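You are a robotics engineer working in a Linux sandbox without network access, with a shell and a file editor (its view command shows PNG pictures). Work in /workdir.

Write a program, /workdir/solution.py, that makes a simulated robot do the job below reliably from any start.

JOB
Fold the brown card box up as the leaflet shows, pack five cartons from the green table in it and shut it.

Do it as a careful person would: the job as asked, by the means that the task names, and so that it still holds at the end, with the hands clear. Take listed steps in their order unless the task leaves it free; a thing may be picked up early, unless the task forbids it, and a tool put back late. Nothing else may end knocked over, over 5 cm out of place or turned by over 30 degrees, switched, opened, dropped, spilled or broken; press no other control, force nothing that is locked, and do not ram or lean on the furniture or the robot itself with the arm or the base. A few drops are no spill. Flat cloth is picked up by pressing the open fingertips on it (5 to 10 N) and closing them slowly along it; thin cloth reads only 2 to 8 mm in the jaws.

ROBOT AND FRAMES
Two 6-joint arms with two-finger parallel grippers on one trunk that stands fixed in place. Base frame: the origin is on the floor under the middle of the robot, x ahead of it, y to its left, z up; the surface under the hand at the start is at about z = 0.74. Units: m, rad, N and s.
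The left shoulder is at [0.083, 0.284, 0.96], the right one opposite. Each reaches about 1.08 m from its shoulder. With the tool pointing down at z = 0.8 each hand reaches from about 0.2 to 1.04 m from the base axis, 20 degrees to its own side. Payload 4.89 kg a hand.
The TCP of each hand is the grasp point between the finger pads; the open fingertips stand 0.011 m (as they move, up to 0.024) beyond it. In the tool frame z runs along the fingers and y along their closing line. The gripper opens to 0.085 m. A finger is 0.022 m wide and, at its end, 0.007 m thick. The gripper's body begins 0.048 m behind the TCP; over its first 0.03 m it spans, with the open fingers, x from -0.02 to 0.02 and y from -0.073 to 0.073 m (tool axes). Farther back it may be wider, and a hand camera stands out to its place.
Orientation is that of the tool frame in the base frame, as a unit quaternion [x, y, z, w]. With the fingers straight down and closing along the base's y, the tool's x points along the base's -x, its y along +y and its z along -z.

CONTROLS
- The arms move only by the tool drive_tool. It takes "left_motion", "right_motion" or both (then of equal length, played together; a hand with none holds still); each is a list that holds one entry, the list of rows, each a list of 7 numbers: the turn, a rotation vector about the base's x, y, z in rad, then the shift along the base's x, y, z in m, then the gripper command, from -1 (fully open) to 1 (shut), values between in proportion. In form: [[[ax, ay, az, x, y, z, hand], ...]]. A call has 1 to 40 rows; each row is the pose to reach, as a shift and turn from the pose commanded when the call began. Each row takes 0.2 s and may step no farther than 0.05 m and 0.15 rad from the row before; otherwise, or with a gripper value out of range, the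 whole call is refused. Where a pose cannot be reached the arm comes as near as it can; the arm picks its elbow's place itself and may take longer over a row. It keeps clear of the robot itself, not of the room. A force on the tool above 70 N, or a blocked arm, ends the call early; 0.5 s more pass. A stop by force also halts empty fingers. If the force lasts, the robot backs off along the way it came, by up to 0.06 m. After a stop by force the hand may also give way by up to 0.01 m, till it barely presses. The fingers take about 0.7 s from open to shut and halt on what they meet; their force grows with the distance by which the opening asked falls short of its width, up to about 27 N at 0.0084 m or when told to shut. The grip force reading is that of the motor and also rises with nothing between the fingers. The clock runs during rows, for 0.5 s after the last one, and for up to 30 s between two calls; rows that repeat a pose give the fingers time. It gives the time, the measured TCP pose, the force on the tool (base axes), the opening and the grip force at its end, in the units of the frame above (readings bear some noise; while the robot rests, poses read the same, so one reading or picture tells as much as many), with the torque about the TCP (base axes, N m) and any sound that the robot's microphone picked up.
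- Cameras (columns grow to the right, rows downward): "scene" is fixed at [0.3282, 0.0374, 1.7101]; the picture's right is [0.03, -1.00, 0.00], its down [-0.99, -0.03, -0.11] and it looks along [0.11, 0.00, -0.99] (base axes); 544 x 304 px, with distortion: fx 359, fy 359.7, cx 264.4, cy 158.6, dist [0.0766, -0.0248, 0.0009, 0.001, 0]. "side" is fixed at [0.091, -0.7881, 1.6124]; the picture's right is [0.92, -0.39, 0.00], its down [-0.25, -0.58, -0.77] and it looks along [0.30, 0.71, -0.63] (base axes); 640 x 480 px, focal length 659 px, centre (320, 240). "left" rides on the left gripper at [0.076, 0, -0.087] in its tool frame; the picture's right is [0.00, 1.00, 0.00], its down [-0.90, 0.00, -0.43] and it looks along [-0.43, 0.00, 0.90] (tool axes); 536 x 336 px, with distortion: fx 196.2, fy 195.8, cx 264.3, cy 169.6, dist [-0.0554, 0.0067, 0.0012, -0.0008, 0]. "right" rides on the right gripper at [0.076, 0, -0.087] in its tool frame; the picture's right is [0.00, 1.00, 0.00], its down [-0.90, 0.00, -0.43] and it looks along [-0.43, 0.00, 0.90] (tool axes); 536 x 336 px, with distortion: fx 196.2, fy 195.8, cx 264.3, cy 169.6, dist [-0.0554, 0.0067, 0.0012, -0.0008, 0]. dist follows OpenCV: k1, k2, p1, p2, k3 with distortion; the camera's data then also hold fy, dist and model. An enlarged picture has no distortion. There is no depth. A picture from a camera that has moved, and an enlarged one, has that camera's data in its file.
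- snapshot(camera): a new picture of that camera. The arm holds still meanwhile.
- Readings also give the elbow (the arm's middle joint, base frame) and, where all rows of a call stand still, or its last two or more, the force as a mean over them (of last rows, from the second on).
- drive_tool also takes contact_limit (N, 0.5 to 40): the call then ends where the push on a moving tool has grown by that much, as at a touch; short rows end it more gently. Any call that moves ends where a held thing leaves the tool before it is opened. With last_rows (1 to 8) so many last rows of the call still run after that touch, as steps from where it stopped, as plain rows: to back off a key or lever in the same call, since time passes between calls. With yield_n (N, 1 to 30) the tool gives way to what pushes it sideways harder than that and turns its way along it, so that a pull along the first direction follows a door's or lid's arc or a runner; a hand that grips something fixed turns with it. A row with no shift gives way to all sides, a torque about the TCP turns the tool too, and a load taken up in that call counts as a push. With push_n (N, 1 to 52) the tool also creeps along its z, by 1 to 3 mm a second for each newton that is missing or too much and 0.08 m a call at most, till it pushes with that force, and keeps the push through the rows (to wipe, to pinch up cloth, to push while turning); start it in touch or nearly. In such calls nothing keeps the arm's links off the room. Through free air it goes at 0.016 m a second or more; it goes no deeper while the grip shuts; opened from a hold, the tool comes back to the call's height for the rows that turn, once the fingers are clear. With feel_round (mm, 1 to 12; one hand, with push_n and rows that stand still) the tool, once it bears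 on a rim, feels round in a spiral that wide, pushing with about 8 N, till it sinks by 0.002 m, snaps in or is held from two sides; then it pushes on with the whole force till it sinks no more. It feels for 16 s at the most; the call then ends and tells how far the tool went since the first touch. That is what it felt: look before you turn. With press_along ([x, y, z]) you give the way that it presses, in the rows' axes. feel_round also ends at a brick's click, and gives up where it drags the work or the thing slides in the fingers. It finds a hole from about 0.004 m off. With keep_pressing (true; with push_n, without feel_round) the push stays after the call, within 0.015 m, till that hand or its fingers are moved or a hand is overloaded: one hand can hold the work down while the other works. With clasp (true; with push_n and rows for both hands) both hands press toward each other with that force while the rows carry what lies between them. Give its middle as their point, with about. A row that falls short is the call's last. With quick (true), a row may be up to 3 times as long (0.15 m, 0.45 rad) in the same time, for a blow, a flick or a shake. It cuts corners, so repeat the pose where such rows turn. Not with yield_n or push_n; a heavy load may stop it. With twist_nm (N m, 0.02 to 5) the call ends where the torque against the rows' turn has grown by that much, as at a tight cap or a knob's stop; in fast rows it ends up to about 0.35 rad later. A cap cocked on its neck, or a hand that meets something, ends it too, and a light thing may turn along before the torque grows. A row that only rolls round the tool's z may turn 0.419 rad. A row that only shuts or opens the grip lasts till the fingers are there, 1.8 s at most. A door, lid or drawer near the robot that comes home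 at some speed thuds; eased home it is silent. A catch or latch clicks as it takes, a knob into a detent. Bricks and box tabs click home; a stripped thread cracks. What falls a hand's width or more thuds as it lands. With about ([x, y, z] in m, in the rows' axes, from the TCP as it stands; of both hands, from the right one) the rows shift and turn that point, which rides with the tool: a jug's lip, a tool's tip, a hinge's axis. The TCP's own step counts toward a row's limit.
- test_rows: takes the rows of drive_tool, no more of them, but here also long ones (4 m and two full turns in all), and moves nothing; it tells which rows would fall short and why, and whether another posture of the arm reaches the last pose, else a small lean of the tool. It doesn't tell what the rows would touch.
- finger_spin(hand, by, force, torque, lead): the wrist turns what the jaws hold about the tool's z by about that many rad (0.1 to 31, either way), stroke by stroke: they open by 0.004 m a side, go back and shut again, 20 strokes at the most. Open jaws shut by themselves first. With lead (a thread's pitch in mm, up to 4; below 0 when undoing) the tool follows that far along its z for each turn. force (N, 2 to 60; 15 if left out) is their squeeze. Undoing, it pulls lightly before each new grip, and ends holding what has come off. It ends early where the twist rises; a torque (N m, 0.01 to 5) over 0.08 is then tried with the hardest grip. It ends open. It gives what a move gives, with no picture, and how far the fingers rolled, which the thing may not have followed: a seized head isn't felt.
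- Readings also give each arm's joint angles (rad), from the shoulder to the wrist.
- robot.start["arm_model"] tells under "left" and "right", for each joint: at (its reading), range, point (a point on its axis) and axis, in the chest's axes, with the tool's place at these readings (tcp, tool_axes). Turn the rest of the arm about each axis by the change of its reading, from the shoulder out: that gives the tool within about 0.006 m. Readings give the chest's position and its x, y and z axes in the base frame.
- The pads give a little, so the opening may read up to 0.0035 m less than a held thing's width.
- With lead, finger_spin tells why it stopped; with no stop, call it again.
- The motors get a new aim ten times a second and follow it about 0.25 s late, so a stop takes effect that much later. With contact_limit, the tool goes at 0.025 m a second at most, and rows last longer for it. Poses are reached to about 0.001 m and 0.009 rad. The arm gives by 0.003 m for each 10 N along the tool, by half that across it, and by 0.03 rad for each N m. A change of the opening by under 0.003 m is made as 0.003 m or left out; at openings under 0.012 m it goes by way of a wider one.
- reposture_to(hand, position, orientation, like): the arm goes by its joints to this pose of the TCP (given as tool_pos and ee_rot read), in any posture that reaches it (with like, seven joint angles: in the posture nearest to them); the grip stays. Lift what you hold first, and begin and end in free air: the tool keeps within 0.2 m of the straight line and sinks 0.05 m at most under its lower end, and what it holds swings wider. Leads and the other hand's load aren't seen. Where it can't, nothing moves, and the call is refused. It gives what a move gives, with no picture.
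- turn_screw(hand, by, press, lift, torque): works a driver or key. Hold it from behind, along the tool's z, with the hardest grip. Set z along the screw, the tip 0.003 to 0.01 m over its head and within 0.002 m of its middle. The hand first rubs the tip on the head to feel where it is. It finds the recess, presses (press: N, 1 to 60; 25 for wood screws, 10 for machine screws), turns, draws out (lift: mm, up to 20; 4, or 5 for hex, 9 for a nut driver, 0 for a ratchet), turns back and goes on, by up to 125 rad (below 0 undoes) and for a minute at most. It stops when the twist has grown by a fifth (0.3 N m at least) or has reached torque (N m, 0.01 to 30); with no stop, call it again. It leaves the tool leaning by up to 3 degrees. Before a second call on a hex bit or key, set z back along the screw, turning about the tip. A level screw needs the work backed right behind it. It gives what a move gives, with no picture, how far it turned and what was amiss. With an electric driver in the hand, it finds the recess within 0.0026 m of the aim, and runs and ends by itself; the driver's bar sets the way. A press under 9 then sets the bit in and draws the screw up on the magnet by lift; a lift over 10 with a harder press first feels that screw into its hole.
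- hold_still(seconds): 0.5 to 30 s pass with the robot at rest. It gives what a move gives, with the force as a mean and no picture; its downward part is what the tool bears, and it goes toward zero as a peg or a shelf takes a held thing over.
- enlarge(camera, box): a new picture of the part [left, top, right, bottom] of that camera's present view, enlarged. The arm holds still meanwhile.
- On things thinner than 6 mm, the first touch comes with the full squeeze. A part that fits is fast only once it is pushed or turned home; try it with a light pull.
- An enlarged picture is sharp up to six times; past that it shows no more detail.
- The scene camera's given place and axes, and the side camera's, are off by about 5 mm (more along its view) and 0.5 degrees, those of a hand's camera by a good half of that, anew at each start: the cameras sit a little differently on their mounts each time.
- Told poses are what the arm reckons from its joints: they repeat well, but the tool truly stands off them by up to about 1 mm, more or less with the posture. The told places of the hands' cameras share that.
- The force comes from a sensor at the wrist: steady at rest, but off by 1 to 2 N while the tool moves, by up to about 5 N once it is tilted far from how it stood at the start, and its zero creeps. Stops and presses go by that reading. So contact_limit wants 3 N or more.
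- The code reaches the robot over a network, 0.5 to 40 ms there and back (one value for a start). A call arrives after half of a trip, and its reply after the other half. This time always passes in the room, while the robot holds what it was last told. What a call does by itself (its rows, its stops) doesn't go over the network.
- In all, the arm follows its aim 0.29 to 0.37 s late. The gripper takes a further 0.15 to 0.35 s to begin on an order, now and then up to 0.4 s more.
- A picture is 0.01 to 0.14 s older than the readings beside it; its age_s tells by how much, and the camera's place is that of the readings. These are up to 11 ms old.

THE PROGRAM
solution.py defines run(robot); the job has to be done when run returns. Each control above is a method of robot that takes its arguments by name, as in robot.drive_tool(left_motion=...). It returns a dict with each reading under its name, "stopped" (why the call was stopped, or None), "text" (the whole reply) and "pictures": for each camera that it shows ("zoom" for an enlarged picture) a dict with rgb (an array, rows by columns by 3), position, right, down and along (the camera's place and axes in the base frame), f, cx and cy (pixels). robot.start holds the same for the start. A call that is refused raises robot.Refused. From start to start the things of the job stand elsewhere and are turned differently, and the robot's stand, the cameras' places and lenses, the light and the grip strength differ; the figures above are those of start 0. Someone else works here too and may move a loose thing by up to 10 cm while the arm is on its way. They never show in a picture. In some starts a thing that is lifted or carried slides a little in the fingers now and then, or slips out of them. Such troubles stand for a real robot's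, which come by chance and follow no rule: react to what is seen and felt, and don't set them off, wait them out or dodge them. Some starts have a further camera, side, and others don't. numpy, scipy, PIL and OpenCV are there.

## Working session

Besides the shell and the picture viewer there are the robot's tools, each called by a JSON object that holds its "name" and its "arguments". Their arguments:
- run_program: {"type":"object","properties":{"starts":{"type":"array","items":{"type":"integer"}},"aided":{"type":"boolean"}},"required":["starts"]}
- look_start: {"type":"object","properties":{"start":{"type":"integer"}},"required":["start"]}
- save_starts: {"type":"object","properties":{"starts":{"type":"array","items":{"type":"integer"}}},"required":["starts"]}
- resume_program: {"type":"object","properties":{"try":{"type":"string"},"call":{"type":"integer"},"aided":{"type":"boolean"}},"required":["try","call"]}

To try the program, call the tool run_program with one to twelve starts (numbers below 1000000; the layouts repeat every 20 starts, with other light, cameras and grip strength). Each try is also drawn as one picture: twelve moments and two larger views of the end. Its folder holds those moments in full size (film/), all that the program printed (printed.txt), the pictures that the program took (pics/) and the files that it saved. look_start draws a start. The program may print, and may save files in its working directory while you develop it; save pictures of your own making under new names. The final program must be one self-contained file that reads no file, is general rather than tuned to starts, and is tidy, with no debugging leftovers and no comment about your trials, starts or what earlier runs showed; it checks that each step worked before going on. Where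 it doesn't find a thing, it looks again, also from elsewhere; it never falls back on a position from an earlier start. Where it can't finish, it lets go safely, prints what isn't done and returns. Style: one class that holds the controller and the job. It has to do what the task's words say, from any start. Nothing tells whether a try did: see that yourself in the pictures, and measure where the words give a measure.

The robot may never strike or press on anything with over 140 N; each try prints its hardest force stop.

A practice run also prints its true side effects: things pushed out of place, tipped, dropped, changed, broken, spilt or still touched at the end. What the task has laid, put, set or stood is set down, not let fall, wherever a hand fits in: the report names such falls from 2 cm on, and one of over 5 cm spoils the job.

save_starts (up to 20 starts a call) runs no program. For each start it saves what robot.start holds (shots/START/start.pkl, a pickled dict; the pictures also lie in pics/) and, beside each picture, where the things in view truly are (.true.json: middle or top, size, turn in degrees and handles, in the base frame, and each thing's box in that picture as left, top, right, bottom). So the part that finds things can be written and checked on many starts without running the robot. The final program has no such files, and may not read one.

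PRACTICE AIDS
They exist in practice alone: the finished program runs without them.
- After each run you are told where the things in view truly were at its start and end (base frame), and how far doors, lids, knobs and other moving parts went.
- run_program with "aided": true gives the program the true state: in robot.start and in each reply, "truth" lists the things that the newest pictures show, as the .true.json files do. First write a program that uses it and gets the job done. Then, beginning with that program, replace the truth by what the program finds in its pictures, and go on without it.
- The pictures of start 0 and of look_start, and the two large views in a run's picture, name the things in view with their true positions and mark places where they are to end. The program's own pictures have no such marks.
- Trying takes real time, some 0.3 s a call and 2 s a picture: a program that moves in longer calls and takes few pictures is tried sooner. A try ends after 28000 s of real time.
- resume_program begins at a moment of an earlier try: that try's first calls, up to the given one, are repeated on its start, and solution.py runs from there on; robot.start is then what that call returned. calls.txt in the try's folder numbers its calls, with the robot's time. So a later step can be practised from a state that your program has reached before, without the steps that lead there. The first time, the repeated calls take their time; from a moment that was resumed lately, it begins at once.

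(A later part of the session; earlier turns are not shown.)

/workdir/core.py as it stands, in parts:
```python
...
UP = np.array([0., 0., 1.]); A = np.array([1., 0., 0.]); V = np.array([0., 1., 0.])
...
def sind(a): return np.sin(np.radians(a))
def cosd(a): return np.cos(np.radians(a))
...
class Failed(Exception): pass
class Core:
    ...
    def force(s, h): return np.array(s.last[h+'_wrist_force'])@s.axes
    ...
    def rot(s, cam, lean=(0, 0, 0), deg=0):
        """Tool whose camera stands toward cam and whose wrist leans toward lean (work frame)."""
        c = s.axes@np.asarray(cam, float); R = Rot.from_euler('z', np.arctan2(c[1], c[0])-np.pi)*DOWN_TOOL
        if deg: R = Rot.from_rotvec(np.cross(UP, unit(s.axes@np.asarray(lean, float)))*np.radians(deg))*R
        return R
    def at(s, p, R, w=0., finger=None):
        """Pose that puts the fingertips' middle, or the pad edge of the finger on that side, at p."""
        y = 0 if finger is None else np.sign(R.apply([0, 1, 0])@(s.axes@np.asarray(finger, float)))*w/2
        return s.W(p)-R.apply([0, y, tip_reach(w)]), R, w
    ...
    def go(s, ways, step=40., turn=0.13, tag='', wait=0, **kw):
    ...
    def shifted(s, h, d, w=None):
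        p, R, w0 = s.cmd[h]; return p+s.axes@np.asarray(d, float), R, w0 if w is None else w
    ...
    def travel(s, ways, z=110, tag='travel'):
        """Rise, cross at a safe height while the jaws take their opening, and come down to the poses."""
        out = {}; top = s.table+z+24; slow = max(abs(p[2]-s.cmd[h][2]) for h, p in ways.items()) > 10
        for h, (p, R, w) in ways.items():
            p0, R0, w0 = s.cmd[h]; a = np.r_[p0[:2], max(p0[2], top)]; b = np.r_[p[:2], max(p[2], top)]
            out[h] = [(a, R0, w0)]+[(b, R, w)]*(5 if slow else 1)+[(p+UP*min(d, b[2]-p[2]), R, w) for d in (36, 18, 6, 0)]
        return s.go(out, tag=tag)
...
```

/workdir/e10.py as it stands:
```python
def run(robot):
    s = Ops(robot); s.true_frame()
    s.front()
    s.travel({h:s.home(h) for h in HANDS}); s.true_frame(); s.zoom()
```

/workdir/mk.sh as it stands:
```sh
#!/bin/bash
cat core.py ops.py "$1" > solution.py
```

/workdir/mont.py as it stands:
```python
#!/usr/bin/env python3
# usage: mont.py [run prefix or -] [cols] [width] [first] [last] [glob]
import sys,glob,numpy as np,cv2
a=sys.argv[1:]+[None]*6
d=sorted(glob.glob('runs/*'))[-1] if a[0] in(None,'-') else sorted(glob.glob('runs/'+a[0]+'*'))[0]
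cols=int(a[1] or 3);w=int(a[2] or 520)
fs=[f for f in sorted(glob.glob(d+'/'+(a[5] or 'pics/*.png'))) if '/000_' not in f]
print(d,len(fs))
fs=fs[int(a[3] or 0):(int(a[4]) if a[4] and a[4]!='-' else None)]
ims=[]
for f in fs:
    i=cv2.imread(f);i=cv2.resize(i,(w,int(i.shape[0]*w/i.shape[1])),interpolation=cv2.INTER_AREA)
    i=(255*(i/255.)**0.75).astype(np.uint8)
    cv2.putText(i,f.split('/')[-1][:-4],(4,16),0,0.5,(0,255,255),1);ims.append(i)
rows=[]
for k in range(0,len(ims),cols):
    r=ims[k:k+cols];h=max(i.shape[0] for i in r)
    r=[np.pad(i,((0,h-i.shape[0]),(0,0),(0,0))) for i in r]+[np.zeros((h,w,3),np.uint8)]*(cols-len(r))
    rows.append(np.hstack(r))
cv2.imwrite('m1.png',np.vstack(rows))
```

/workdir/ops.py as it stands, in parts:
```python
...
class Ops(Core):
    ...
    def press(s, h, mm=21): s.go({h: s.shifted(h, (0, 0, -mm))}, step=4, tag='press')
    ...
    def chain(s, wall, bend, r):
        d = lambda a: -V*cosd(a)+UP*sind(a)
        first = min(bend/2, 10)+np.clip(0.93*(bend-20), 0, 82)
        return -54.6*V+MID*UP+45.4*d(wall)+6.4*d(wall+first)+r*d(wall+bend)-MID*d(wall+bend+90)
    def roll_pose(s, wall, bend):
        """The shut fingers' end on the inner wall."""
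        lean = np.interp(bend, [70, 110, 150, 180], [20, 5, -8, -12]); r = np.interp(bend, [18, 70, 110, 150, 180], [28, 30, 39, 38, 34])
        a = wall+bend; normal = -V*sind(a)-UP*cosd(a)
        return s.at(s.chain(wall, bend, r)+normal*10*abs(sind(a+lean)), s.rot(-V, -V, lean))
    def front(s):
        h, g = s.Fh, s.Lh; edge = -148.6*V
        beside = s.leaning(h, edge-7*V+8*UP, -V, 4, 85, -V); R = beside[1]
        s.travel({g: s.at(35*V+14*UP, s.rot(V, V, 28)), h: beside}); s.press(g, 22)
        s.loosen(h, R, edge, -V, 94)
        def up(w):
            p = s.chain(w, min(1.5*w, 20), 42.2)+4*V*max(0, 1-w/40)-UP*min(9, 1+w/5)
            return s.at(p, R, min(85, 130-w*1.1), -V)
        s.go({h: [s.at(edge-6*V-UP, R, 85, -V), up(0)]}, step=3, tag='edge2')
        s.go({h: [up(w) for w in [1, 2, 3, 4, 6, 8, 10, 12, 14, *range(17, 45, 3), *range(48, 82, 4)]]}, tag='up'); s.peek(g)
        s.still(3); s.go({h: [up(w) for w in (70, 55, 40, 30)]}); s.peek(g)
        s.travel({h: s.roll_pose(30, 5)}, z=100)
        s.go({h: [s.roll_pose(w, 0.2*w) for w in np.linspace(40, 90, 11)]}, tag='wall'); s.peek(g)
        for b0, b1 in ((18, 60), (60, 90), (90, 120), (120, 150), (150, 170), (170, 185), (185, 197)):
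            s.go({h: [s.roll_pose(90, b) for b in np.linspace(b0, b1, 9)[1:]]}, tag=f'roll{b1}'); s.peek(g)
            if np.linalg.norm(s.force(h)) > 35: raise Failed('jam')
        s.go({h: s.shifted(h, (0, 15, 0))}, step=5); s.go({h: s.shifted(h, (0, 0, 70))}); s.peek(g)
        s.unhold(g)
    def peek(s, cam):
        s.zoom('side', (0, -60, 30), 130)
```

View /workdir/m1.png

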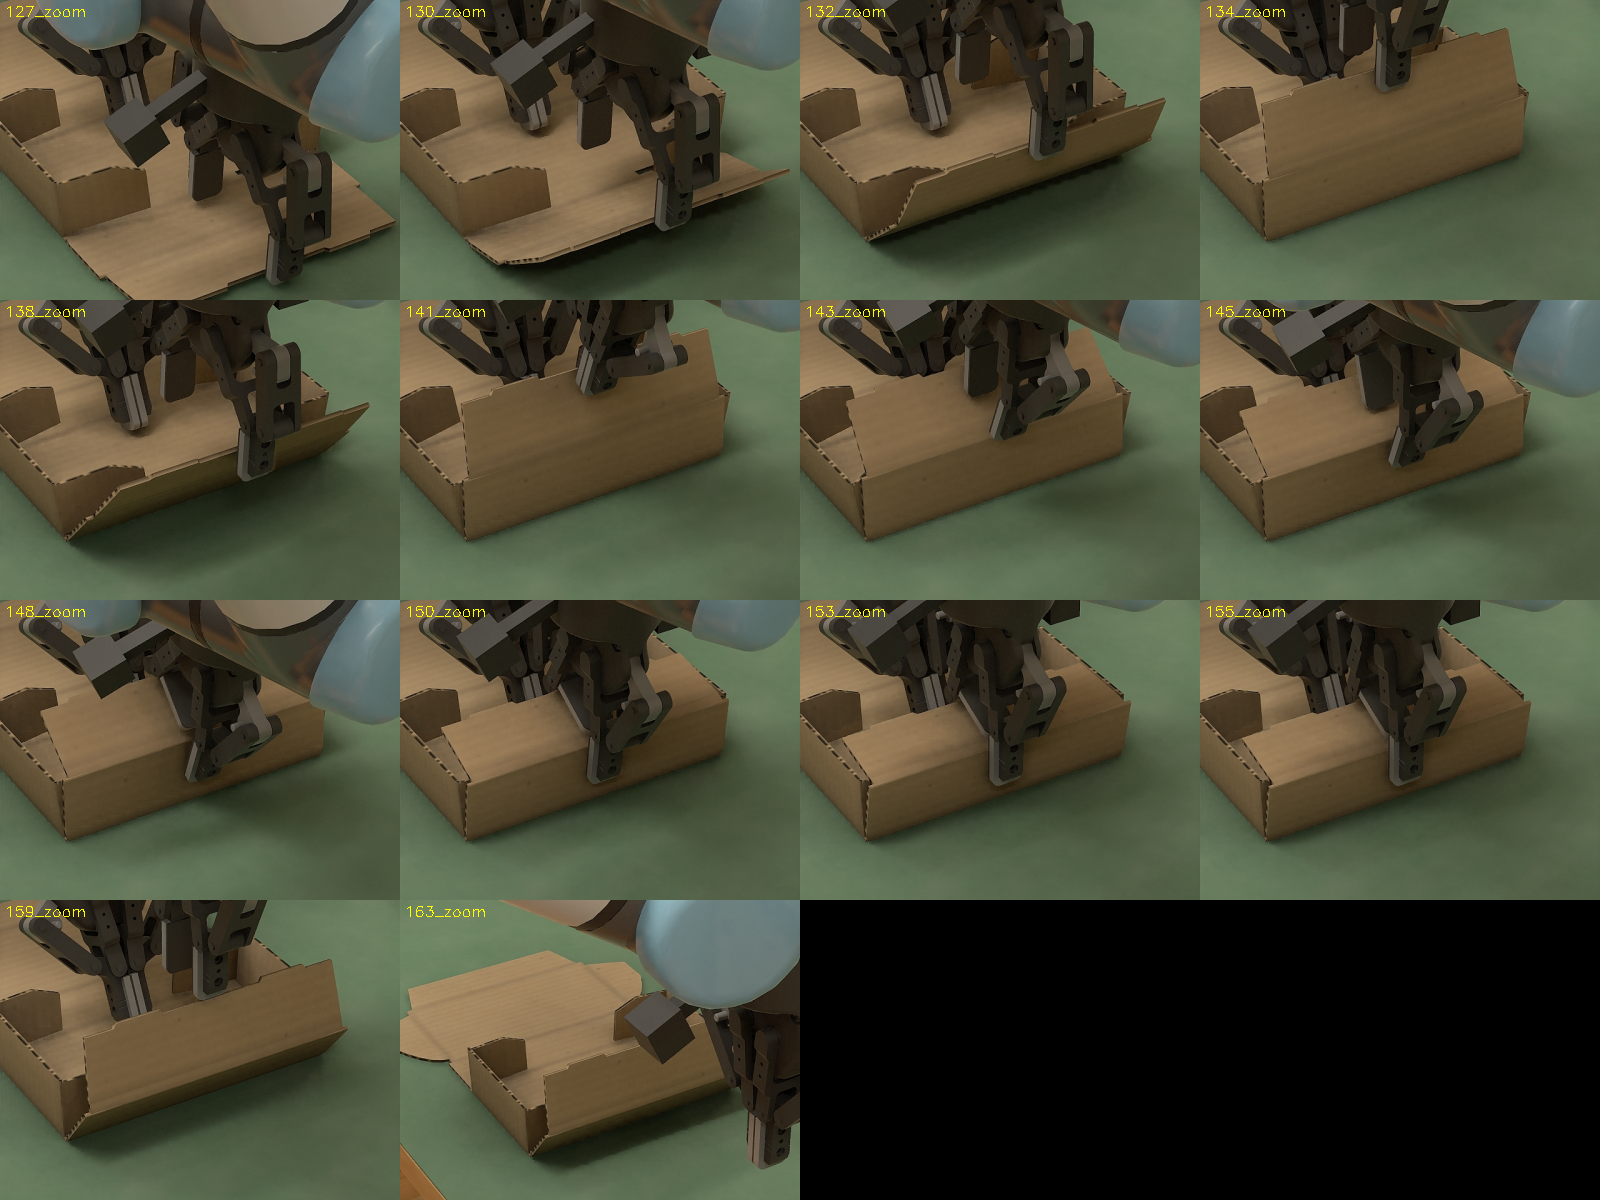

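```bash
cd /workdir && python3 - <<'E'
s=open('ops.py').read()
s=s.replace("s.travel({g: s.at(35*V+14*UP, s.rot(V, V, 28)), h: beside}); s.press(g, 22)","s.travel({g: s.at(40*V+16*UP, s.rot(V, V, 35)), h: beside}); s.press(g, 22)")
s=s.replace("""        s.travel({h: s.roll_pose(30, 5)}, z=100)
        s.go({h: [s.roll_pose(w, 0.2*w) for w in np.linspace(40, 90, 11)]}, tag='wall'); s.peek(g)""","""        p, R, _ = s.roll_pose(40, 8); s.travel({h: (p-s.axes@V*45, R, 0)}, z=100)
        s.go({h: [s.roll_pose(w, 0.2*w) for w in np.linspace(40, 90, 11)]}, step=10, tag='wall'); s.peek(g)""")
s=s.replace("[20, 5, -8, -12]","[20, 8, -2, -6]")
open('ops.py','w').write(s)
E
./mk.sh e10.py
```

```text
(no output)
```

{"name": "resume_program", "arguments": {"try": "022_start14", "call": 89, "aided": true}}

```text
start 14: the program crashed; ended at 281 s after 23 calls; force stops 0; side effects: post box is still touched; post box inner is still touched; picture: runs/024_start14/film.png
truly, at the start (base frame, m): brown card box middle [0.545, -0.071, 0.741], turned -86.0 degrees; carton middle [0.485, 0.217, 0.751], turned -31.0 degrees; brown card box inside top [0.546, -0.071, 0.743], turned -86.0 degrees; carton middle [0.656, 0.24, 0.751], turned -30.0 degrees; carton middle [0.602, -0.372, 0.751], turned -33.0 degrees; carton middle [0.624, -0.258, 0.751], turned 27.0 degrees; carton middle [0.653, 0.136, 0.751], turned -16.0 degrees; brown card box left side middle [0.537, 0.047, 0.741], turned to 0.0 degrees (shut 90.0, open 0.0); brown card box left back ear middle [0.613, 0.052, 0.741], turned to 0.0 degrees (shut 90.0, open 0.0); brown card box left front ear middle [0.457, 0.042, 0.741], turned to -0.0 degrees (shut 90.0, open 0.0); brown card box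 left lid wing middle [0.689, 0.046, 0.741], turned to 0.0 degrees (shut 90.0, open 0.0); brown card box back wall middle [0.622, -0.066, 0.741], turned to -0.0 degrees (shut 90.0, open 0.0); brown card box front wall middle [0.467, -0.076, 0.741], turned to -0.0 degrees (shut 90.0, open 0.0); brown card box right back ear middle [0.629, -0.185, 0.741], turned to 0.0 degrees (shut 90.0, open 0.0); brown card box wall top middle [0.442, -0.078, 0.741], turned to -0.0 degrees (shut 90.0, open 0.0); brown card box right lid wing middle [0.703, -0.169, 0.741], turned to 0.0 degrees (shut 90.0, open 0.0)
truly, at the end (base frame, m): brown card box middle [0.537, -0.039, 0.741], turned -1.0 degrees; carton middle [0.42, -0.481, 0.751], turned 0.0 degrees; brown card box inside top [0.537, -0.037, 0.743], turned -1.0 degrees; carton middle [0.42, 0.42, 0.751], turned 0.0 degrees; carton middle [0.54, 0.42, 0.751], turned 0.0 degrees; carton middle [0.66, 0.42, 0.751], turned 0.0 degrees; carton middle [0.602, -0.372, 0.751], turned -33.0 degrees; brown card box inner wall middle [0.537, -0.062, 0.792], turned to 31.3 degrees (shut 90.0, open 0.0); brown card box back wall middle [0.538, 0.038, 0.742], turned to 1.2 degrees (shut 90.0, open 0.0); brown card box wall top middle [0.537, -0.087, 0.788], turned to 50.4 degrees (shut 90.0, open 0.0); brown card box front wall middle [0.537, -0.092, 0.764], turned to 94.6 degrees (shut 90.0, open 0.0); brown card box left back ear middle [0.463, 0.014, 0.768], turned to 88.8 degrees (shut 90.0, open 0.0); brown card box right back ear middle [0.614, 0.012, 0.768], turned to 88.0 degrees (shut 90.0, open 0.0); brown card box left front ear middle [0.461, -0.076, 0.768], turned to 117.9 degrees (shut 90.0, open 0.0); brown card box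 right front ear middle [0.613, -0.076, 0.768], turned to 121.9 degrees (shut 90.0, open 0.0); brown card box lid middle [0.54, 0.11, 0.743], turned to 0.2 degrees (shut 90.0, open 0.0)
truly, parts that move: brown card box left side turns from 90 (shut) to 0 (open) degrees: 0 at the start, 0 to 83.1 on the way, 80.6 at the end; brown card box left back ear turns from 90 (shut) to 0 (open) degrees: 0 at the start, 0 to 88.9 on the way, 88.8 at the end; brown card box left front ear turns from 90 (shut) to 0 (open) degrees: -0 at the start, -0 to 118.1 on the way, 117.9 at the end; brown card box left lid wing turns from 90 (shut) to 0 (open) degrees: 0 at the start, 0 to 0.1 on the way, 0.1 at the end; brown card box back wall turns from 90 (shut) to 0 (open) degrees: -0 at the start, -0.1 to 2.9 on the way, 1.2 at the end; brown card box front wall turns from 90 (shut) to 0 (open) degrees: -0 at the start, -0 to 94.9 on the way, 94.6 at the end; brown card box right back ear turns from 90 (shut) to 0 (open) degrees: 0 at the start, 0 to 88.1 on the way, 88 at the end; brown card box wall top turns from 90 (shut) to 0 (open) degrees: -0 at the start, -0 to 55.9 on the way, 50.4 at the end
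Traceback (most recent call last):
  File "solution.py", line 252, in run
    s.front()
    ~~~~~~~^^
  File "solution.py", line 245, in front
    if np.linalg.norm(s.force(h)) > 35: raise Failed('jam')
                                        ^^^^^^^^^^^^^^^^^^^
<run_path>.Failed: jam
```

```bash
cd /workdir && ./lg | tail -32 | cut -c1-220; ./mont.py - 3 530 0 - 'pics/*zoom.png'
```

```text
#2 t=240 travel |l [-0 41 17] e[-0.3 1.3 0.9] F[-0.2 -0.2 -1.1] w0.0 |r [0 -113 11] F[0.8 -0.6 0.3] w84.7
#3 t=242 press |l [0 41 9] e[0.0 1.5 14.8] F[-7.7 1.1 33.6] w0.0
#4 t=244 edge |l F[-7 2 33] |r [1 -107 3] e[0.5 -4.2 1.6] F[1.8 -14.8 2.3] w85.5
#5 t=246  |l F[-6 5 34] |r [0 -106 7] e[0.3 -3.7 -0.2] F[1.3 -11.9 0.3] w85.5
#6 t=249 lifted |l F[-5 5 34] |r [0 -104 20] e[0.4 -2.8 0.4] F[1.6 -9.6 1.6] w85.5
#7 t=252  |l F[-4 5 33] |r [-0 -112 7] F[0.2 -0.4 0.2] w84.7
#8 t=254 edge2 |l F[-4 5 33] |r [0 -105 3] e[0.1 -3.0 0.6] F[1.2 -12.9 2.5] w85.5
#9 t=260 up |l F[-3 4 33] |r [-1 -36 88] F[0.3 -2.6 -0.7] w42.9
     ('[2 0 2]', -1.0, 1) fw=82 iw=6 lbe=89 lfe=88 rbe=88 rfe=88 wt=7
#13 t=265  |l F[-2 4 33] |r [-0 -83 56] F[0.4 0.3 0.3] w85.1
     ('[2 0 1]', -1.0, 0) fw=44 lbe=89 lfe=79 rbe=88 rfe=79
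#15 t=270 travel |l F[-2 2 32] |r [-0 -165 49] F[1.0 -0.4 0.0] w0.0
#16 t=274 wall |l F[-1 2 33] |r [-1 -54 83] F[0.8 -3.8 0.9] w0.0
     ('[2 0 4]', -1.0, 3) bw=3 fw=91 iw=5 lbe=89 lfe=91 rbe=88 rfe=91 wt=7
#18 t=276 roll60 |l F[-1 2 32] |r [0 -26 71] e[0.3 -0.5 1.9] F[1.2 -3.9 2.9] w0.0
     ('[2 0 1]', -1.0, 0) fw=95 iw=12 lbe=89 lfe=118 rbe=88 rfe=122 wt=38
#20 t=279 roll90 |l F[-1 2 32] |r [0 -17 58] e[0.1 -2.7 5.7] F[-0.9 -10.8 10.5] w0.0
     ('[2 0 1]', -1.0, 0) fw=95 iw=16 lbe=89 lfe=116 rbe=88 rfe=121 wt=56
#22 t=281 roll120 |l F[1 3 31] |r [1 -16 53] e[0.6 -4.1 19.7] F[-9.2 -21.1 46.0] w0.0
     ('[2 0 1]', -1.0, 0) fw=95 iw=31 lbe=89 lfe=118 rbe=88 rfe=122 wt=50
Traceback (most recent call last):
  File "solution.py", line 252, in run
    s.front()
    ~~~~~~~^^
  File "solution.py", line 245, in front
    if np.linalg.norm(s.force(h)) > 35: raise Failed('jam')
                                        ^^^^^^^^^^^^^^^^^^^
<run_path>.Failed: jam
runs/024_start14 6
```

View /workdir/m1.png

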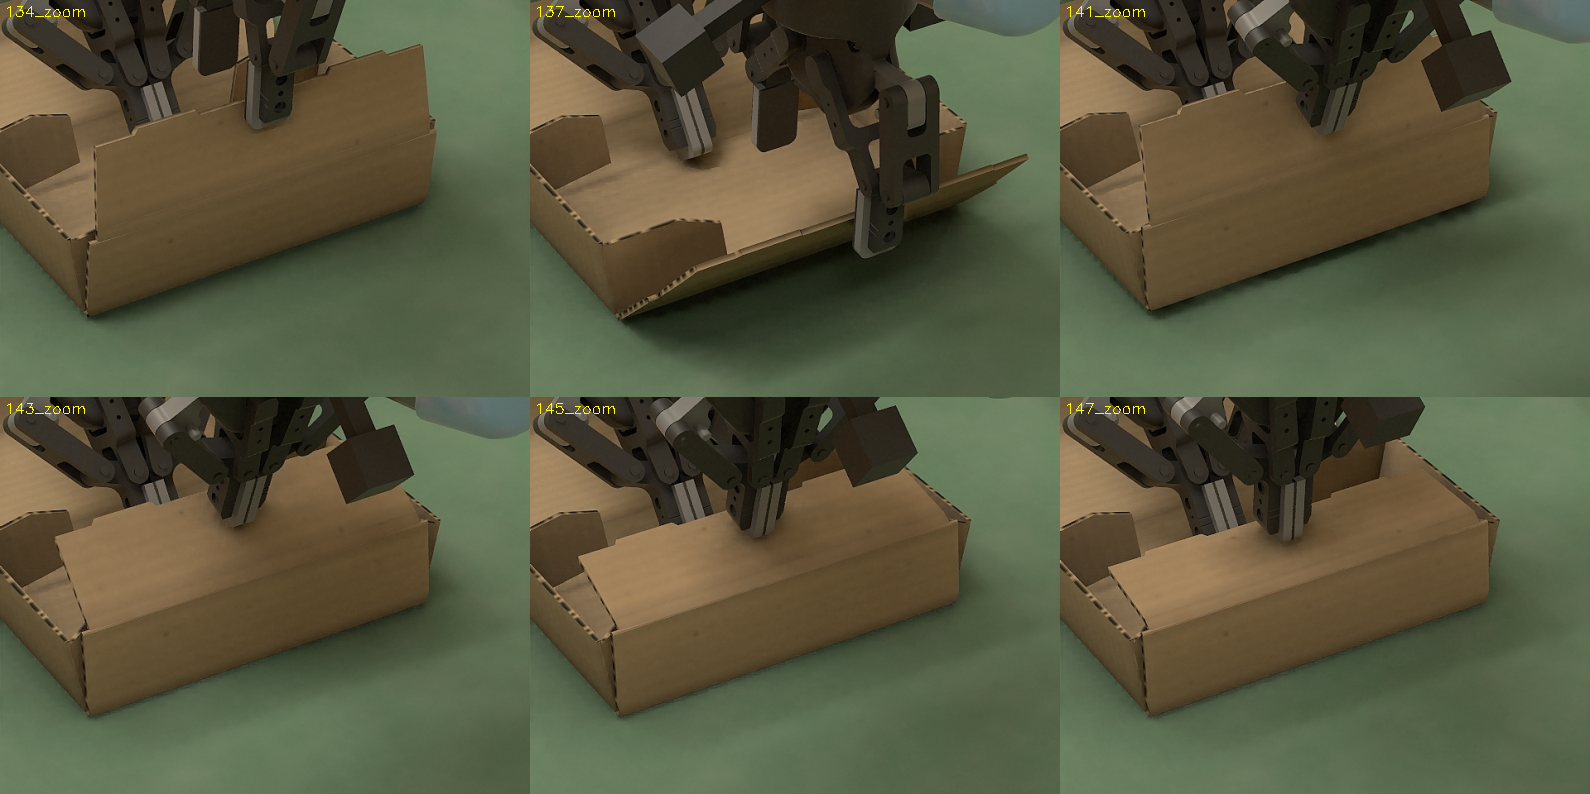

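```bash
cd /workdir && python3 - <<'E'
s=open('ops.py').read()
i=s.index("    def roll_pose"); j=s.index("    def front(s)")
s=s[:i]+'''    def roll_pose(s, wall, bend, r=28, lean=20):
        """The shut fingers' end on the inner wall."""
        a = wall+bend; normal = -V*sind(a)-UP*cosd(a)
        return s.at(s.chain(wall, bend, r)+normal*10*abs(sind(a+lean)), s.rot(-V, -V, lean))
'''+s[j:]
i=s.index("        for b0, b1 in ((18"); j=s.index("        s.go({h: s.shifted(h, (0, 15, 0))}")
s=s[:i]+'''        way = np.array([(90, 18, 28, 20), (93, 72, 30, 20), (82, 80, 28, 20), (70, 90, 27, 20), (70, 120, 30, 14), (80, 128, 37, 8), (88, 140, 38, 2), (90, 160, 37, -4), (90, 180, 34, -6), (90, 190, 34, -6), (90, 200, 34, -6)])
        for b0, b1 in zip(way, way[1:]):
            s.go({h: [s.roll_pose(*b) for b in np.linspace(b0, b1, 9)[1:]]}, tag=f'roll{b1}'); s.peek(g)
            if np.linalg.norm(s.force(h)) > 45: raise Failed('jam')
'''+s[j:]
open('ops.py','w').write(s)
E
./mk.sh e10.py
```

```text
(no output)
```

{"name": "resume_program", "arguments": {"try": "022_start14", "call": 89, "aided": true}}

```text
start 14: the program ran to its end; ended at 306 s after 44 calls; force stops 0; side effects: none; picture: runs/025_start14/film.png
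truly, at the start (base frame, m): brown card box middle [0.545, -0.071, 0.741], turned -86.0 degrees; carton middle [0.485, 0.217, 0.751], turned -31.0 degrees; brown card box inside top [0.546, -0.071, 0.743], turned -86.0 degrees; carton middle [0.656, 0.24, 0.751], turned -30.0 degrees; carton middle [0.602, -0.372, 0.751], turned -33.0 degrees; carton middle [0.624, -0.258, 0.751], turned 27.0 degrees; carton middle [0.653, 0.136, 0.751], turned -16.0 degrees; brown card box left side middle [0.537, 0.047, 0.741], turned to 0.0 degrees (shut 90.0, open 0.0); brown card box left back ear middle [0.613, 0.052, 0.741], turned to 0.0 degrees (shut 90.0, open 0.0); brown card box left front ear middle [0.457, 0.042, 0.741], turned to -0.0 degrees (shut 90.0, open 0.0); brown card box left lid wing middle [0.689, 0.046, 0.741], turned to 0.0 degrees (shut 90.0, open 0.0); brown card box back wall middle [0.622, -0.066, 0.741], turned to -0.0 degrees (shut 90.0, open 0.0); brown card box front wall middle [0.467, -0.076, 0.741], turned to -0.0 degrees (shut 90.0, open 0.0); brown card box right back ear middle [0.629, -0.185, 0.741], turned to 0.0 degrees (shut 90.0, open 0.0); brown card box wall top middle [0.442, -0.078, 0.741], turned to -0.0 degrees (shut 90.0, open 0.0); brown card box right lid wing middle [0.703, -0.169, 0.741], turned to 0.0 degrees (shut 90.0, open 0.0)
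truly, at the end (base frame, m): brown card box middle [0.536, -0.04, 0.741], turned 0.0 degrees; carton middle [0.42, -0.481, 0.751], turned 0.0 degrees; brown card box inside top [0.536, -0.039, 0.743], turned 0.0 degrees; carton middle [0.42, 0.42, 0.751], turned 0.0 degrees; carton middle [0.54, 0.42, 0.751], turned 0.0 degrees; carton middle [0.66, 0.42, 0.751], turned 0.0 degrees; carton middle [0.602, -0.372, 0.751], turned -33.0 degrees; brown card box lid flap middle [0.537, 0.176, 0.742], turned to -0.0 degrees (shut 90.0, open 0.0); brown card box wall top middle [0.536, -0.122, 0.78], turned to 53.7 degrees (shut 90.0, open 0.0); brown card box inner wall middle [0.536, -0.103, 0.796], turned to 39.5 degrees (shut 90.0, open 0.0); brown card box left lid wing middle [0.429, 0.112, 0.742], turned to 0.1 degrees (shut 90.0, open 0.0); brown card box left front ear middle [0.467, -0.093, 0.765], turned to 85.8 degrees (shut 90.0, open 0.0); brown card box front wall middle [0.536, -0.109, 0.759], turned to 51.9 degrees (shut 90.0, open 0.0); brown card box lid middle [0.537, 0.109, 0.742], turned to -0.1 degrees (shut 90.0, open 0.0); brown card box right front ear middle [0.604, -0.094, 0.765], turned to 86.5 degrees (shut 90.0, open 0.0); brown card box left side middle [0.439, -0.04, 0.764], turned to 88.1 degrees (shut 90.0, open 0.0)
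truly, parts that move: brown card box left side turns from 90 (shut) to 0 (open) degrees: 0 at the start, 0 to 88.1 on the way, 88.1 at the end; brown card box left back ear turns from 90 (shut) to 0 (open) degrees: 0 at the start, 0 to 88.9 on the way, 88.8 at the end; brown card box left front ear turns from 90 (shut) to 0 (open) degrees: -0 at the start, -0 to 114.2 on the way, 85.8 at the end; brown card box left lid wing turns from 90 (shut) to 0 (open) degrees: 0 at the start, 0 to 0.1 on the way, 0.1 at the end; brown card box back wall turns from 90 (shut) to 0 (open) degrees: -0 at the start, -0.1 to 1.1 on the way, 0.1 at the end; brown card box front wall turns from 90 (shut) to 0 (open) degrees: -0 at the start, -0 to 94.4 on the way, 51.9 at the end; brown card box right back ear turns from 90 (shut) to 0 (open) degrees: 0 at the start, 0 to 88.1 on the way, 88 at the end; brown card box wall top turns from 90 (shut) to 0 (open) degrees: -0 at the start, -0 to 94.8 on the way, 53.7 at the end
```

```bash
cd /workdir && ./lg | tail -n +13 | cut -c1-220; ./mont.py - 4 400 2 - 'pics/*zoom.png'
```

```text
#15 t=270 travel |l F[-1 2 35] |r [-1 -166 49] F[1.7 -0.8 0.6] w0.0
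#16 t=273 wall |l F[-2 2 35] |r [-1 -54 84] F[-0.1 -3.2 0.3] w0.0
     ('[3 0 2]', -1.0, 1) fw=91 iw=6 lbe=89 lfe=91 rbe=88 rfe=91 wt=8
#18 t=276 roll[93 72 30 20] |l F[-1 2 35] |r [-0 -19 61] e[-0.2 -0.5 1.6] F[1.3 -4.3 2.8] w0.0
     ('[3 0 1]', -1.0, 0) fw=94 iw=13 lbe=89 lfe=114 rbe=88 rfe=119 wt=53
#20 t=278 roll[82 80 28 20] |l F[-1 2 35] |r [-0 -28 62] e[-0.4 0.9 2.4] F[1.6 -0.4 3.8] w0.0
     ('[3 0 1]', -1.0, 0) fw=92 iw=10 lbe=89 lfe=104 rbe=88 rfe=103 wt=52
#22 t=280 roll[70 90 27 20] |l F[-1 2 35] |r [0 -39 61] e[0.3 0.8 2.3] F[0.9 -1.1 4.7] w0.0
     ('[3 0 1]', -1.0, 0) fw=92 iw=8 lbe=89 lfe=100 rbe=88 rfe=99 wt=48
#24 t=282 roll[ 70 120  30  14] |l F[-0 2 34] |r [0 -36 54] e[0.1 -2.2 8.2] F[-1.5 -10.6 17.7] w0.0
     ('[3 0 1]', -1.0, 0) fw=92 iw=23 lbe=89 lfe=101 rbe=88 rfe=100 wt=51
#26 t=284 roll[ 80 128  37   8] |l F[1 3 34] |r [2 -26 52] e[2.2 -5.1 16.1] F[-2.6 -19.3 37.4] w0.0
     ('[3 0 1]', -1.0, 0) fw=92 iw=33 lbe=89 lfe=102 rbe=88 rfe=100 wt=56
#28 t=287 roll[ 88 140  38   2] |l F[-0 1 34] |r [0 -16 27] e[0.1 1.3 2.2] F[1.0 1.1 4.6] w0.0
     ('[3 0 1]', -1.0, 0) fw=87 iw=58 lbe=89 lfe=89 rbe=88 rfe=89 wt=82
#30 t=289 roll[ 90 160  37  -4] |l F[-0 1 35] |r [-0 -24 17] e[-0.3 1.9 2.0] F[2.2 3.0 4.2] w0.0
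     ('[3 0 1]', -1.0, 0) fw=88 iw=63 lbe=89 lfe=90 rbe=88 rfe=90 wt=94
#32 t=291 roll[ 90 180  34  -6] |l F[1 -6 34] |r [-0 -27 18] e[-0.4 9.1 5.2] F[-1.1 24.4 8.9] w0.0
     ('[3 -2 1]', -1.0, 0) fw=89 iw=64 lbe=89 lfe=90 rbe=88 rfe=90 wt=95
#34 t=294 roll[ 90 190  34  -6] |l F[0 -13 34] |r [-0 -31 18] e[-0.3 11.4 6.9] F[-2.6 31.4 12.0] w0.0
     ('[3 -5 1]', -1.0, 0) fw=89 iw=66 lbe=89 lfe=90 rbe=88 rfe=90 wt=94
#36 t=296 roll[ 90 200  34  -6] |l F[0 -18 34] |r [-0 -34 19] e[-0.2 14.0 8.3] F[-0.9 38.4 12.7] w0.0
     ('[3 -7 1]', 0.0, 0) fw=89 iw=68 lbe=89 lfe=90 rbe=88 rfe=90 wt=92
#38 t=297  |l F[-0 -17 34] |r [-0 -32 13] e[-0.3 1.8 2.3] F[1.7 4.8 2.8] w0.0
#39 t=299  |l F[-1 -14 34] |r [-0 -34 80] F[0.4 0.1 0.1] w0.0
     ('[3 -6 1]', 0.0, 0) fw=52 iw=40 lbe=89 lfe=86 rbe=88 rfe=86 wt=54
#41 t=301  |l [0 41 15] F[0.0 -0.4 -1.1] w0.0
#42 t=306 travel |l [-88 419 176] F[0.8 -0.6 0.5] w0.0 |r [-82 -341 177] F[0.6 -0.1 0.0] w0.0
frame [536.2 -40.5] 89.8
     ('[-0 0 1]', 0.0, 0) fw=52 iw=40 lfe=86 ls=88 rfe=86 wt=54
runs/025_start14 15
```

View /workdir/m1.png

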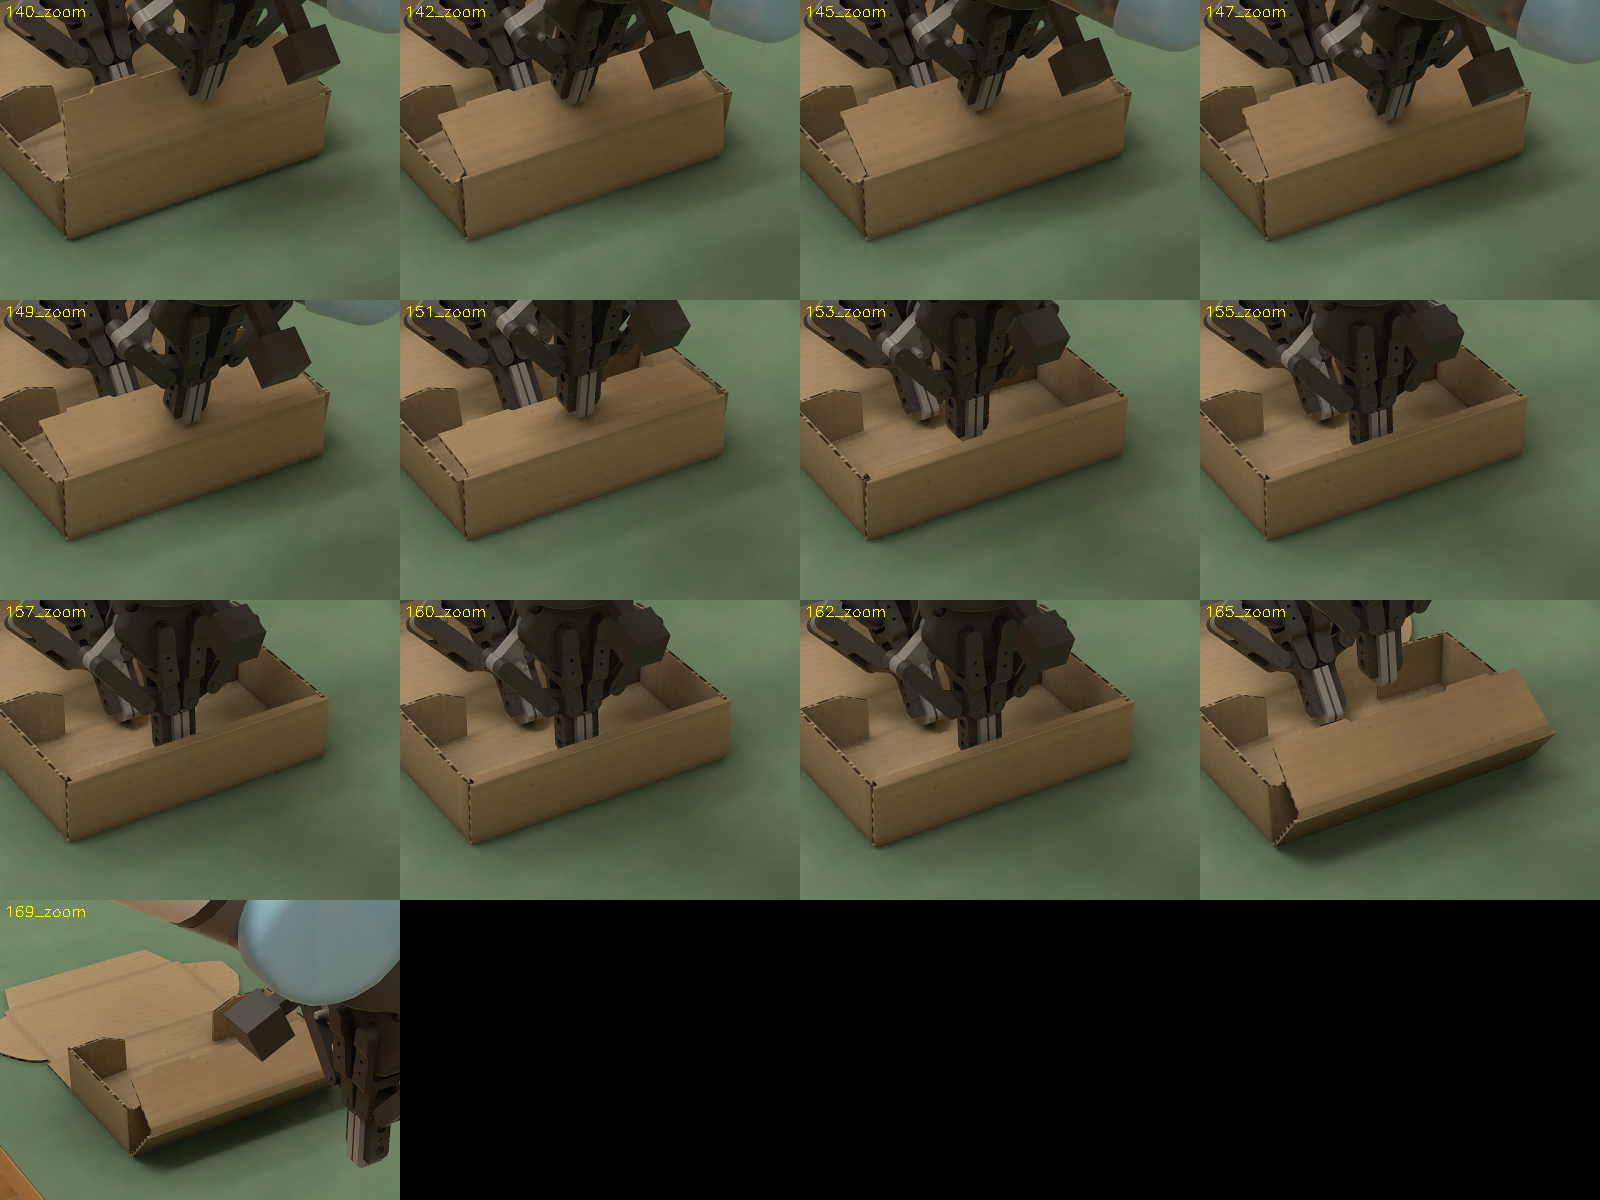

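```bash
cd /workdir
python3 - <<'E'
s=open('ops.py').read()
s=s.replace(", (90, 160, 37, -4), (90, 180, 34, -6), (90, 190, 34, -6), (90, 200, 34, -6)])","])")
s=s.replace("""tag=f'roll{b1}'); s.peek(g)
            if np.linalg.norm(s.force(h)) > 45: raise Failed('jam')
""","""tag=f'roll{b1}')
            if np.linalg.norm(s.force(h)) > 55: raise Failed('jam')
        s.peek(g); s.press(g, 5)
        R = s.rot(-V, -V, -4)
        s.go({h: [s.at((0, -13, 14), R), s.at((0, -13, 4), R)]}, step=3, tag='down'); s.peek(g)
        for v, z in ((-20, 4), (-24, 4.5), (-28, 5), (-32, 5.5), (-36, 6), (-40, 6), (-44, 6), (-48, 6)):
            s.go({h: s.at((0, v, z), R)}, step=2, tag=f'push{v}'); s.peek(g)
            if np.linalg.norm(s.force(h)) > 45: break
""")
open('ops.py','w').write(s)
E
./mk.sh e10.py
```

```text
(no output)
```

{"name": "resume_program", "arguments": {"try": "022_start14", "call": 89, "aided": true}}

```text
start 14: the program ran to its end; ended at 311 s after 50 calls; force stops 0; side effects: none; picture: runs/026_start14/film.png
truly, at the start (base frame, m): brown card box middle [0.545, -0.071, 0.741], turned -86.0 degrees; carton middle [0.485, 0.217, 0.751], turned -31.0 degrees; brown card box inside top [0.546, -0.071, 0.743], turned -86.0 degrees; carton middle [0.656, 0.24, 0.751], turned -30.0 degrees; carton middle [0.602, -0.372, 0.751], turned -33.0 degrees; carton middle [0.624, -0.258, 0.751], turned 27.0 degrees; carton middle [0.653, 0.136, 0.751], turned -16.0 degrees; brown card box left side middle [0.537, 0.047, 0.741], turned to 0.0 degrees (shut 90.0, open 0.0); brown card box left back ear middle [0.613, 0.052, 0.741], turned to 0.0 degrees (shut 90.0, open 0.0); brown card box left front ear middle [0.457, 0.042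, 0.741], turned to -0.0 degrees (shut 90.0, open 0.0); brown card box left lid wing middle [0.689, 0.046, 0.741], turned to 0.0 degrees (shut 90.0, open 0.0); brown card box back wall middle [0.622, -0.066, 0.741], turned to -0.0 degrees (shut 90.0, open 0.0); brown card box front wall middle [0.467, -0.076, 0.741], turned to -0.0 degrees (shut 90.0, open 0.0); brown card box right back ear middle [0.629, -0.185, 0.741], turned to 0.0 degrees (shut 90.0, open 0.0); brown card box wall top middle [0.442, -0.078, 0.741], turned to -0.0 degrees (shut 90.0, open 0.0); brown card box right lid wing middle [0.703, -0.169, 0.741], turned to 0.0 degrees (shut 90.0, open 0.0)
truly, at the end (base frame, m): brown card box middle [0.536, -0.04, 0.741], turned -1.0 degrees; carton middle [0.42, -0.481, 0.751], turned 0.0 degrees; brown card box inside top [0.536, -0.038, 0.743], turned -1.0 degrees; carton middle [0.42, 0.42, 0.751], turned 0.0 degrees; carton middle [0.54, 0.42, 0.751], turned 0.0 degrees; carton middle [0.66, 0.42, 0.751], turned 0.0 degrees; carton middle [0.602, -0.372, 0.751], turned -33.0 degrees; brown card box lid flap middle [0.539, 0.177, 0.742], turned to -0.0 degrees (shut 90.0, open 0.0); brown card box left lid wing middle [0.43, 0.113, 0.742], turned to 0.1 degrees (shut 90.0, open 0.0); brown card box wall top middle [0.535, -0.091, 0.787], turned to 74.5 degrees (shut 90.0, open 0.0); brown card box left front ear middle [0.467, -0.09, 0.764], turned to 89.6 degrees (shut 90.0, open 0.0); brown card box front wall middle [0.535, -0.095, 0.764], turned to 89.6 degrees (shut 90.0, open 0.0); brown card box lid middle [0.538, 0.109, 0.742], turned to 0.0 degrees (shut 90.0, open 0.0); brown card box inner wall middle [0.535, -0.088, 0.766], turned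 to 104.3 degrees (shut 90.0, open 0.0); brown card box right front ear middle [0.603, -0.092, 0.764], turned to 89.6 degrees (shut 90.0, open 0.0); brown card box left side middle [0.439, -0.039, 0.764], turned to 89.3 degrees (shut 90.0, open 0.0)
truly, parts that move: brown card box left side turns from 90 (shut) to 0 (open) degrees: 0 at the start, 0 to 89.3 on the way, 89.3 at the end; brown card box left back ear turns from 90 (shut) to 0 (open) degrees: 0 at the start, 0 to 88.9 on the way, 88.8 at the end; brown card box left front ear turns from 90 (shut) to 0 (open) degrees: -0 at the start, -0 to 117.3 on the way, 89.6 at the end; brown card box left lid wing turns from 90 (shut) to 0 (open) degrees: 0 at the start, 0 to 0.1 on the way, 0.1 at the end; brown card box back wall turns from 90 (shut) to 0 (open) degrees: -0 at the start, -0.1 to 2.4 on the way, 0 at the end; brown card box front wall turns from 90 (shut) to 0 (open) degrees: -0 at the start, -0 to 94.7 on the way, 89.6 at the end; brown card box right back ear turns from 90 (shut) to 0 (open) degrees: 0 at the start, 0 to 88.1 on the way, 88 at the end; brown card box wall top turns from 90 (shut) to 0 (open) degrees: -0 at the start, -0 to 91.9 on the way, 74.5 at the end
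```

```bash
cd /workdir && ./lg | tail -n +16 | cut -c1-220; ./mont.py - 4 400 3 - 'pics/*zoom.png'
```

```text
#18 t=276 roll[93 72 30 20] |l F[-1 2 32] |r [-0 -19 61] e[-0.0 -0.7 1.4] F[1.3 -3.3 3.0] w0.0
#19 t=279 roll[82 80 28 20] |l F[-1 2 32] |r [-0 -28 63] e[-0.4 1.1 2.6] F[1.3 -0.6 3.6] w0.0
#20 t=281 roll[70 90 27 20] |l F[-1 2 32] |r [0 -40 60] e[0.3 0.4 2.2] F[1.2 -0.5 4.6] w0.0
#21 t=283 roll[ 70 120  30  14] |l F[-0 3 32] |r [0 -36 54] e[0.1 -2.5 8.2] F[-1.5 -12.6 19.0] w0.0
#22 t=285 roll[ 80 128  37   8] |l F[0 3 31] |r [2 -26 52] e[2.2 -5.7 16.0] F[-2.7 -19.4 36.8] w0.0
#23 t=288 roll[ 88 140  38   2] |l F[-2 2 33] |r [-0 -16 27] e[-0.2 1.3 2.2] F[0.7 1.3 4.1] w0.0
     ('[2 0 1]', -1.0, 0) fw=87 iw=58 lbe=89 lfe=89 rbe=88 rfe=89 wt=81
#25 t=288 press |l [2 41 9] e[2.0 1.3 19.7] F[-5.7 4.1 45.4] w0.0 |r F[2 2 4]
#26 t=291 down |l F[-6 4 46] |r [-1 -12 6] e[-0.6 0.7 1.7] F[-0.0 2.7 1.9] w0.0
     ('[2 0 1]', -1.0, 0) fw=88 iw=54 lbe=89 lfe=90 ls=89 rbe=88 rfe=90 wt=91
#28 t=292 push-20 |l F[-5 3 46] |r [-1 -17 4] e[-0.9 2.5 -0.2] F[2.2 7.3 -1.8] w0.0
     ('[2 0 1]', -1.0, 0) fw=88 iw=62 lbe=89 lfe=90 ls=89 rbe=88 rfe=90 wt=92
#30 t=294 push-24 |l F[-5 3 45] |r [-1 -22 4] e[-1.1 2.1 -0.5] F[0.7 6.1 -2.5] w0.0
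     ('[2 0 2]', -1.0, 0) fw=89 iw=68 lbe=89 lfe=90 ls=89 rbe=88 rfe=90 wt=92
#32 t=295 push-28 |l F[-3 0 45] |r [-1 -24 4] e[-1.0 3.6 -0.6] F[0.6 11.6 -2.9] w0.0
     ('[3 -1 2]', -1.0, 0) fw=88 iw=76 lbe=89 lfe=90 ls=89 rbe=88 rfe=90 wt=87
#34 t=296 push-32 |l F[-3 -0 45] |r [-1 -28 5] e[-0.8 4.1 -0.3] F[0.0 12.8 -3.4] w0.0
     ('[3 -1 2]', -1.0, 1) fw=89 iw=89 lbe=89 lfe=90 rbe=88 rfe=90 wt=78
#36 t=297 push-36 |l F[-2 -1 45] |r [-1 -31 6] e[-0.7 4.2 -0.0] F[0.2 13.7 -3.2] w0.0
     ('[3 -1 2]', -1.0, 1) fw=89 iw=100 lbe=89 lfe=90 rbe=88 rfe=90 wt=72
#38 t=298 push-40 |l F[-2 -1 45] |r [-1 -36 6] e[-0.7 3.7 0.3] F[1.5 10.5 -2.4] w0.0
     ('[3 -1 2]', -1.0, 0) fw=90 iw=109 lbe=89 lfe=90 rbe=88 rfe=90 wt=70
#40 t=300 push-44 |l F[-2 -2 45] |r [-1 -37 6] e[-0.8 6.2 -0.0] F[2.1 16.7 -3.1] w0.0
     ('[3 -1 1]', -1.0, 0) fw=90 iw=108 lbe=89 lfe=90 rbe=88 rfe=90 wt=72
#42 t=300 push-48 |l F[-1 -8 45] |r [-1 -40 6] e[-1.0 7.9 -0.1] F[1.9 25.6 -4.5] w0.0
     ('[3 -4 1]', -1.0, 0) fw=90 iw=108 lbe=89 lfe=90 rbe=88 rfe=90 wt=72
#44 t=302  |l F[-1 -8 45] |r [-1 -33 6] F[0.5 -0.1 0.3] w0.0
#45 t=304  |l F[-1 -8 45] |r [1 -33 76] F[0.2 -0.6 0.0] w0.0
     ('[3 -4 1]', -1.0, 0) fw=90 iw=104 lbe=89 lfe=90 rbe=88 rfe=90 wt=74
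#47 t=305  |l [-0 41 11] F[0.2 -0.6 -1.1] w0.0
#48 t=311 travel |l [-89 419 177] F[1.3 -0.5 0.5] w0.0 |r [-82 -341 176] F[0.6 -0.6 0.5] w0.0
frame [535.8 -39.9] 89.24
     ('[0 -0 1]', -1.0, 0) fw=90 iw=104 lfe=90 ls=89 rfe=90 wt=74
runs/026_start14 15
```

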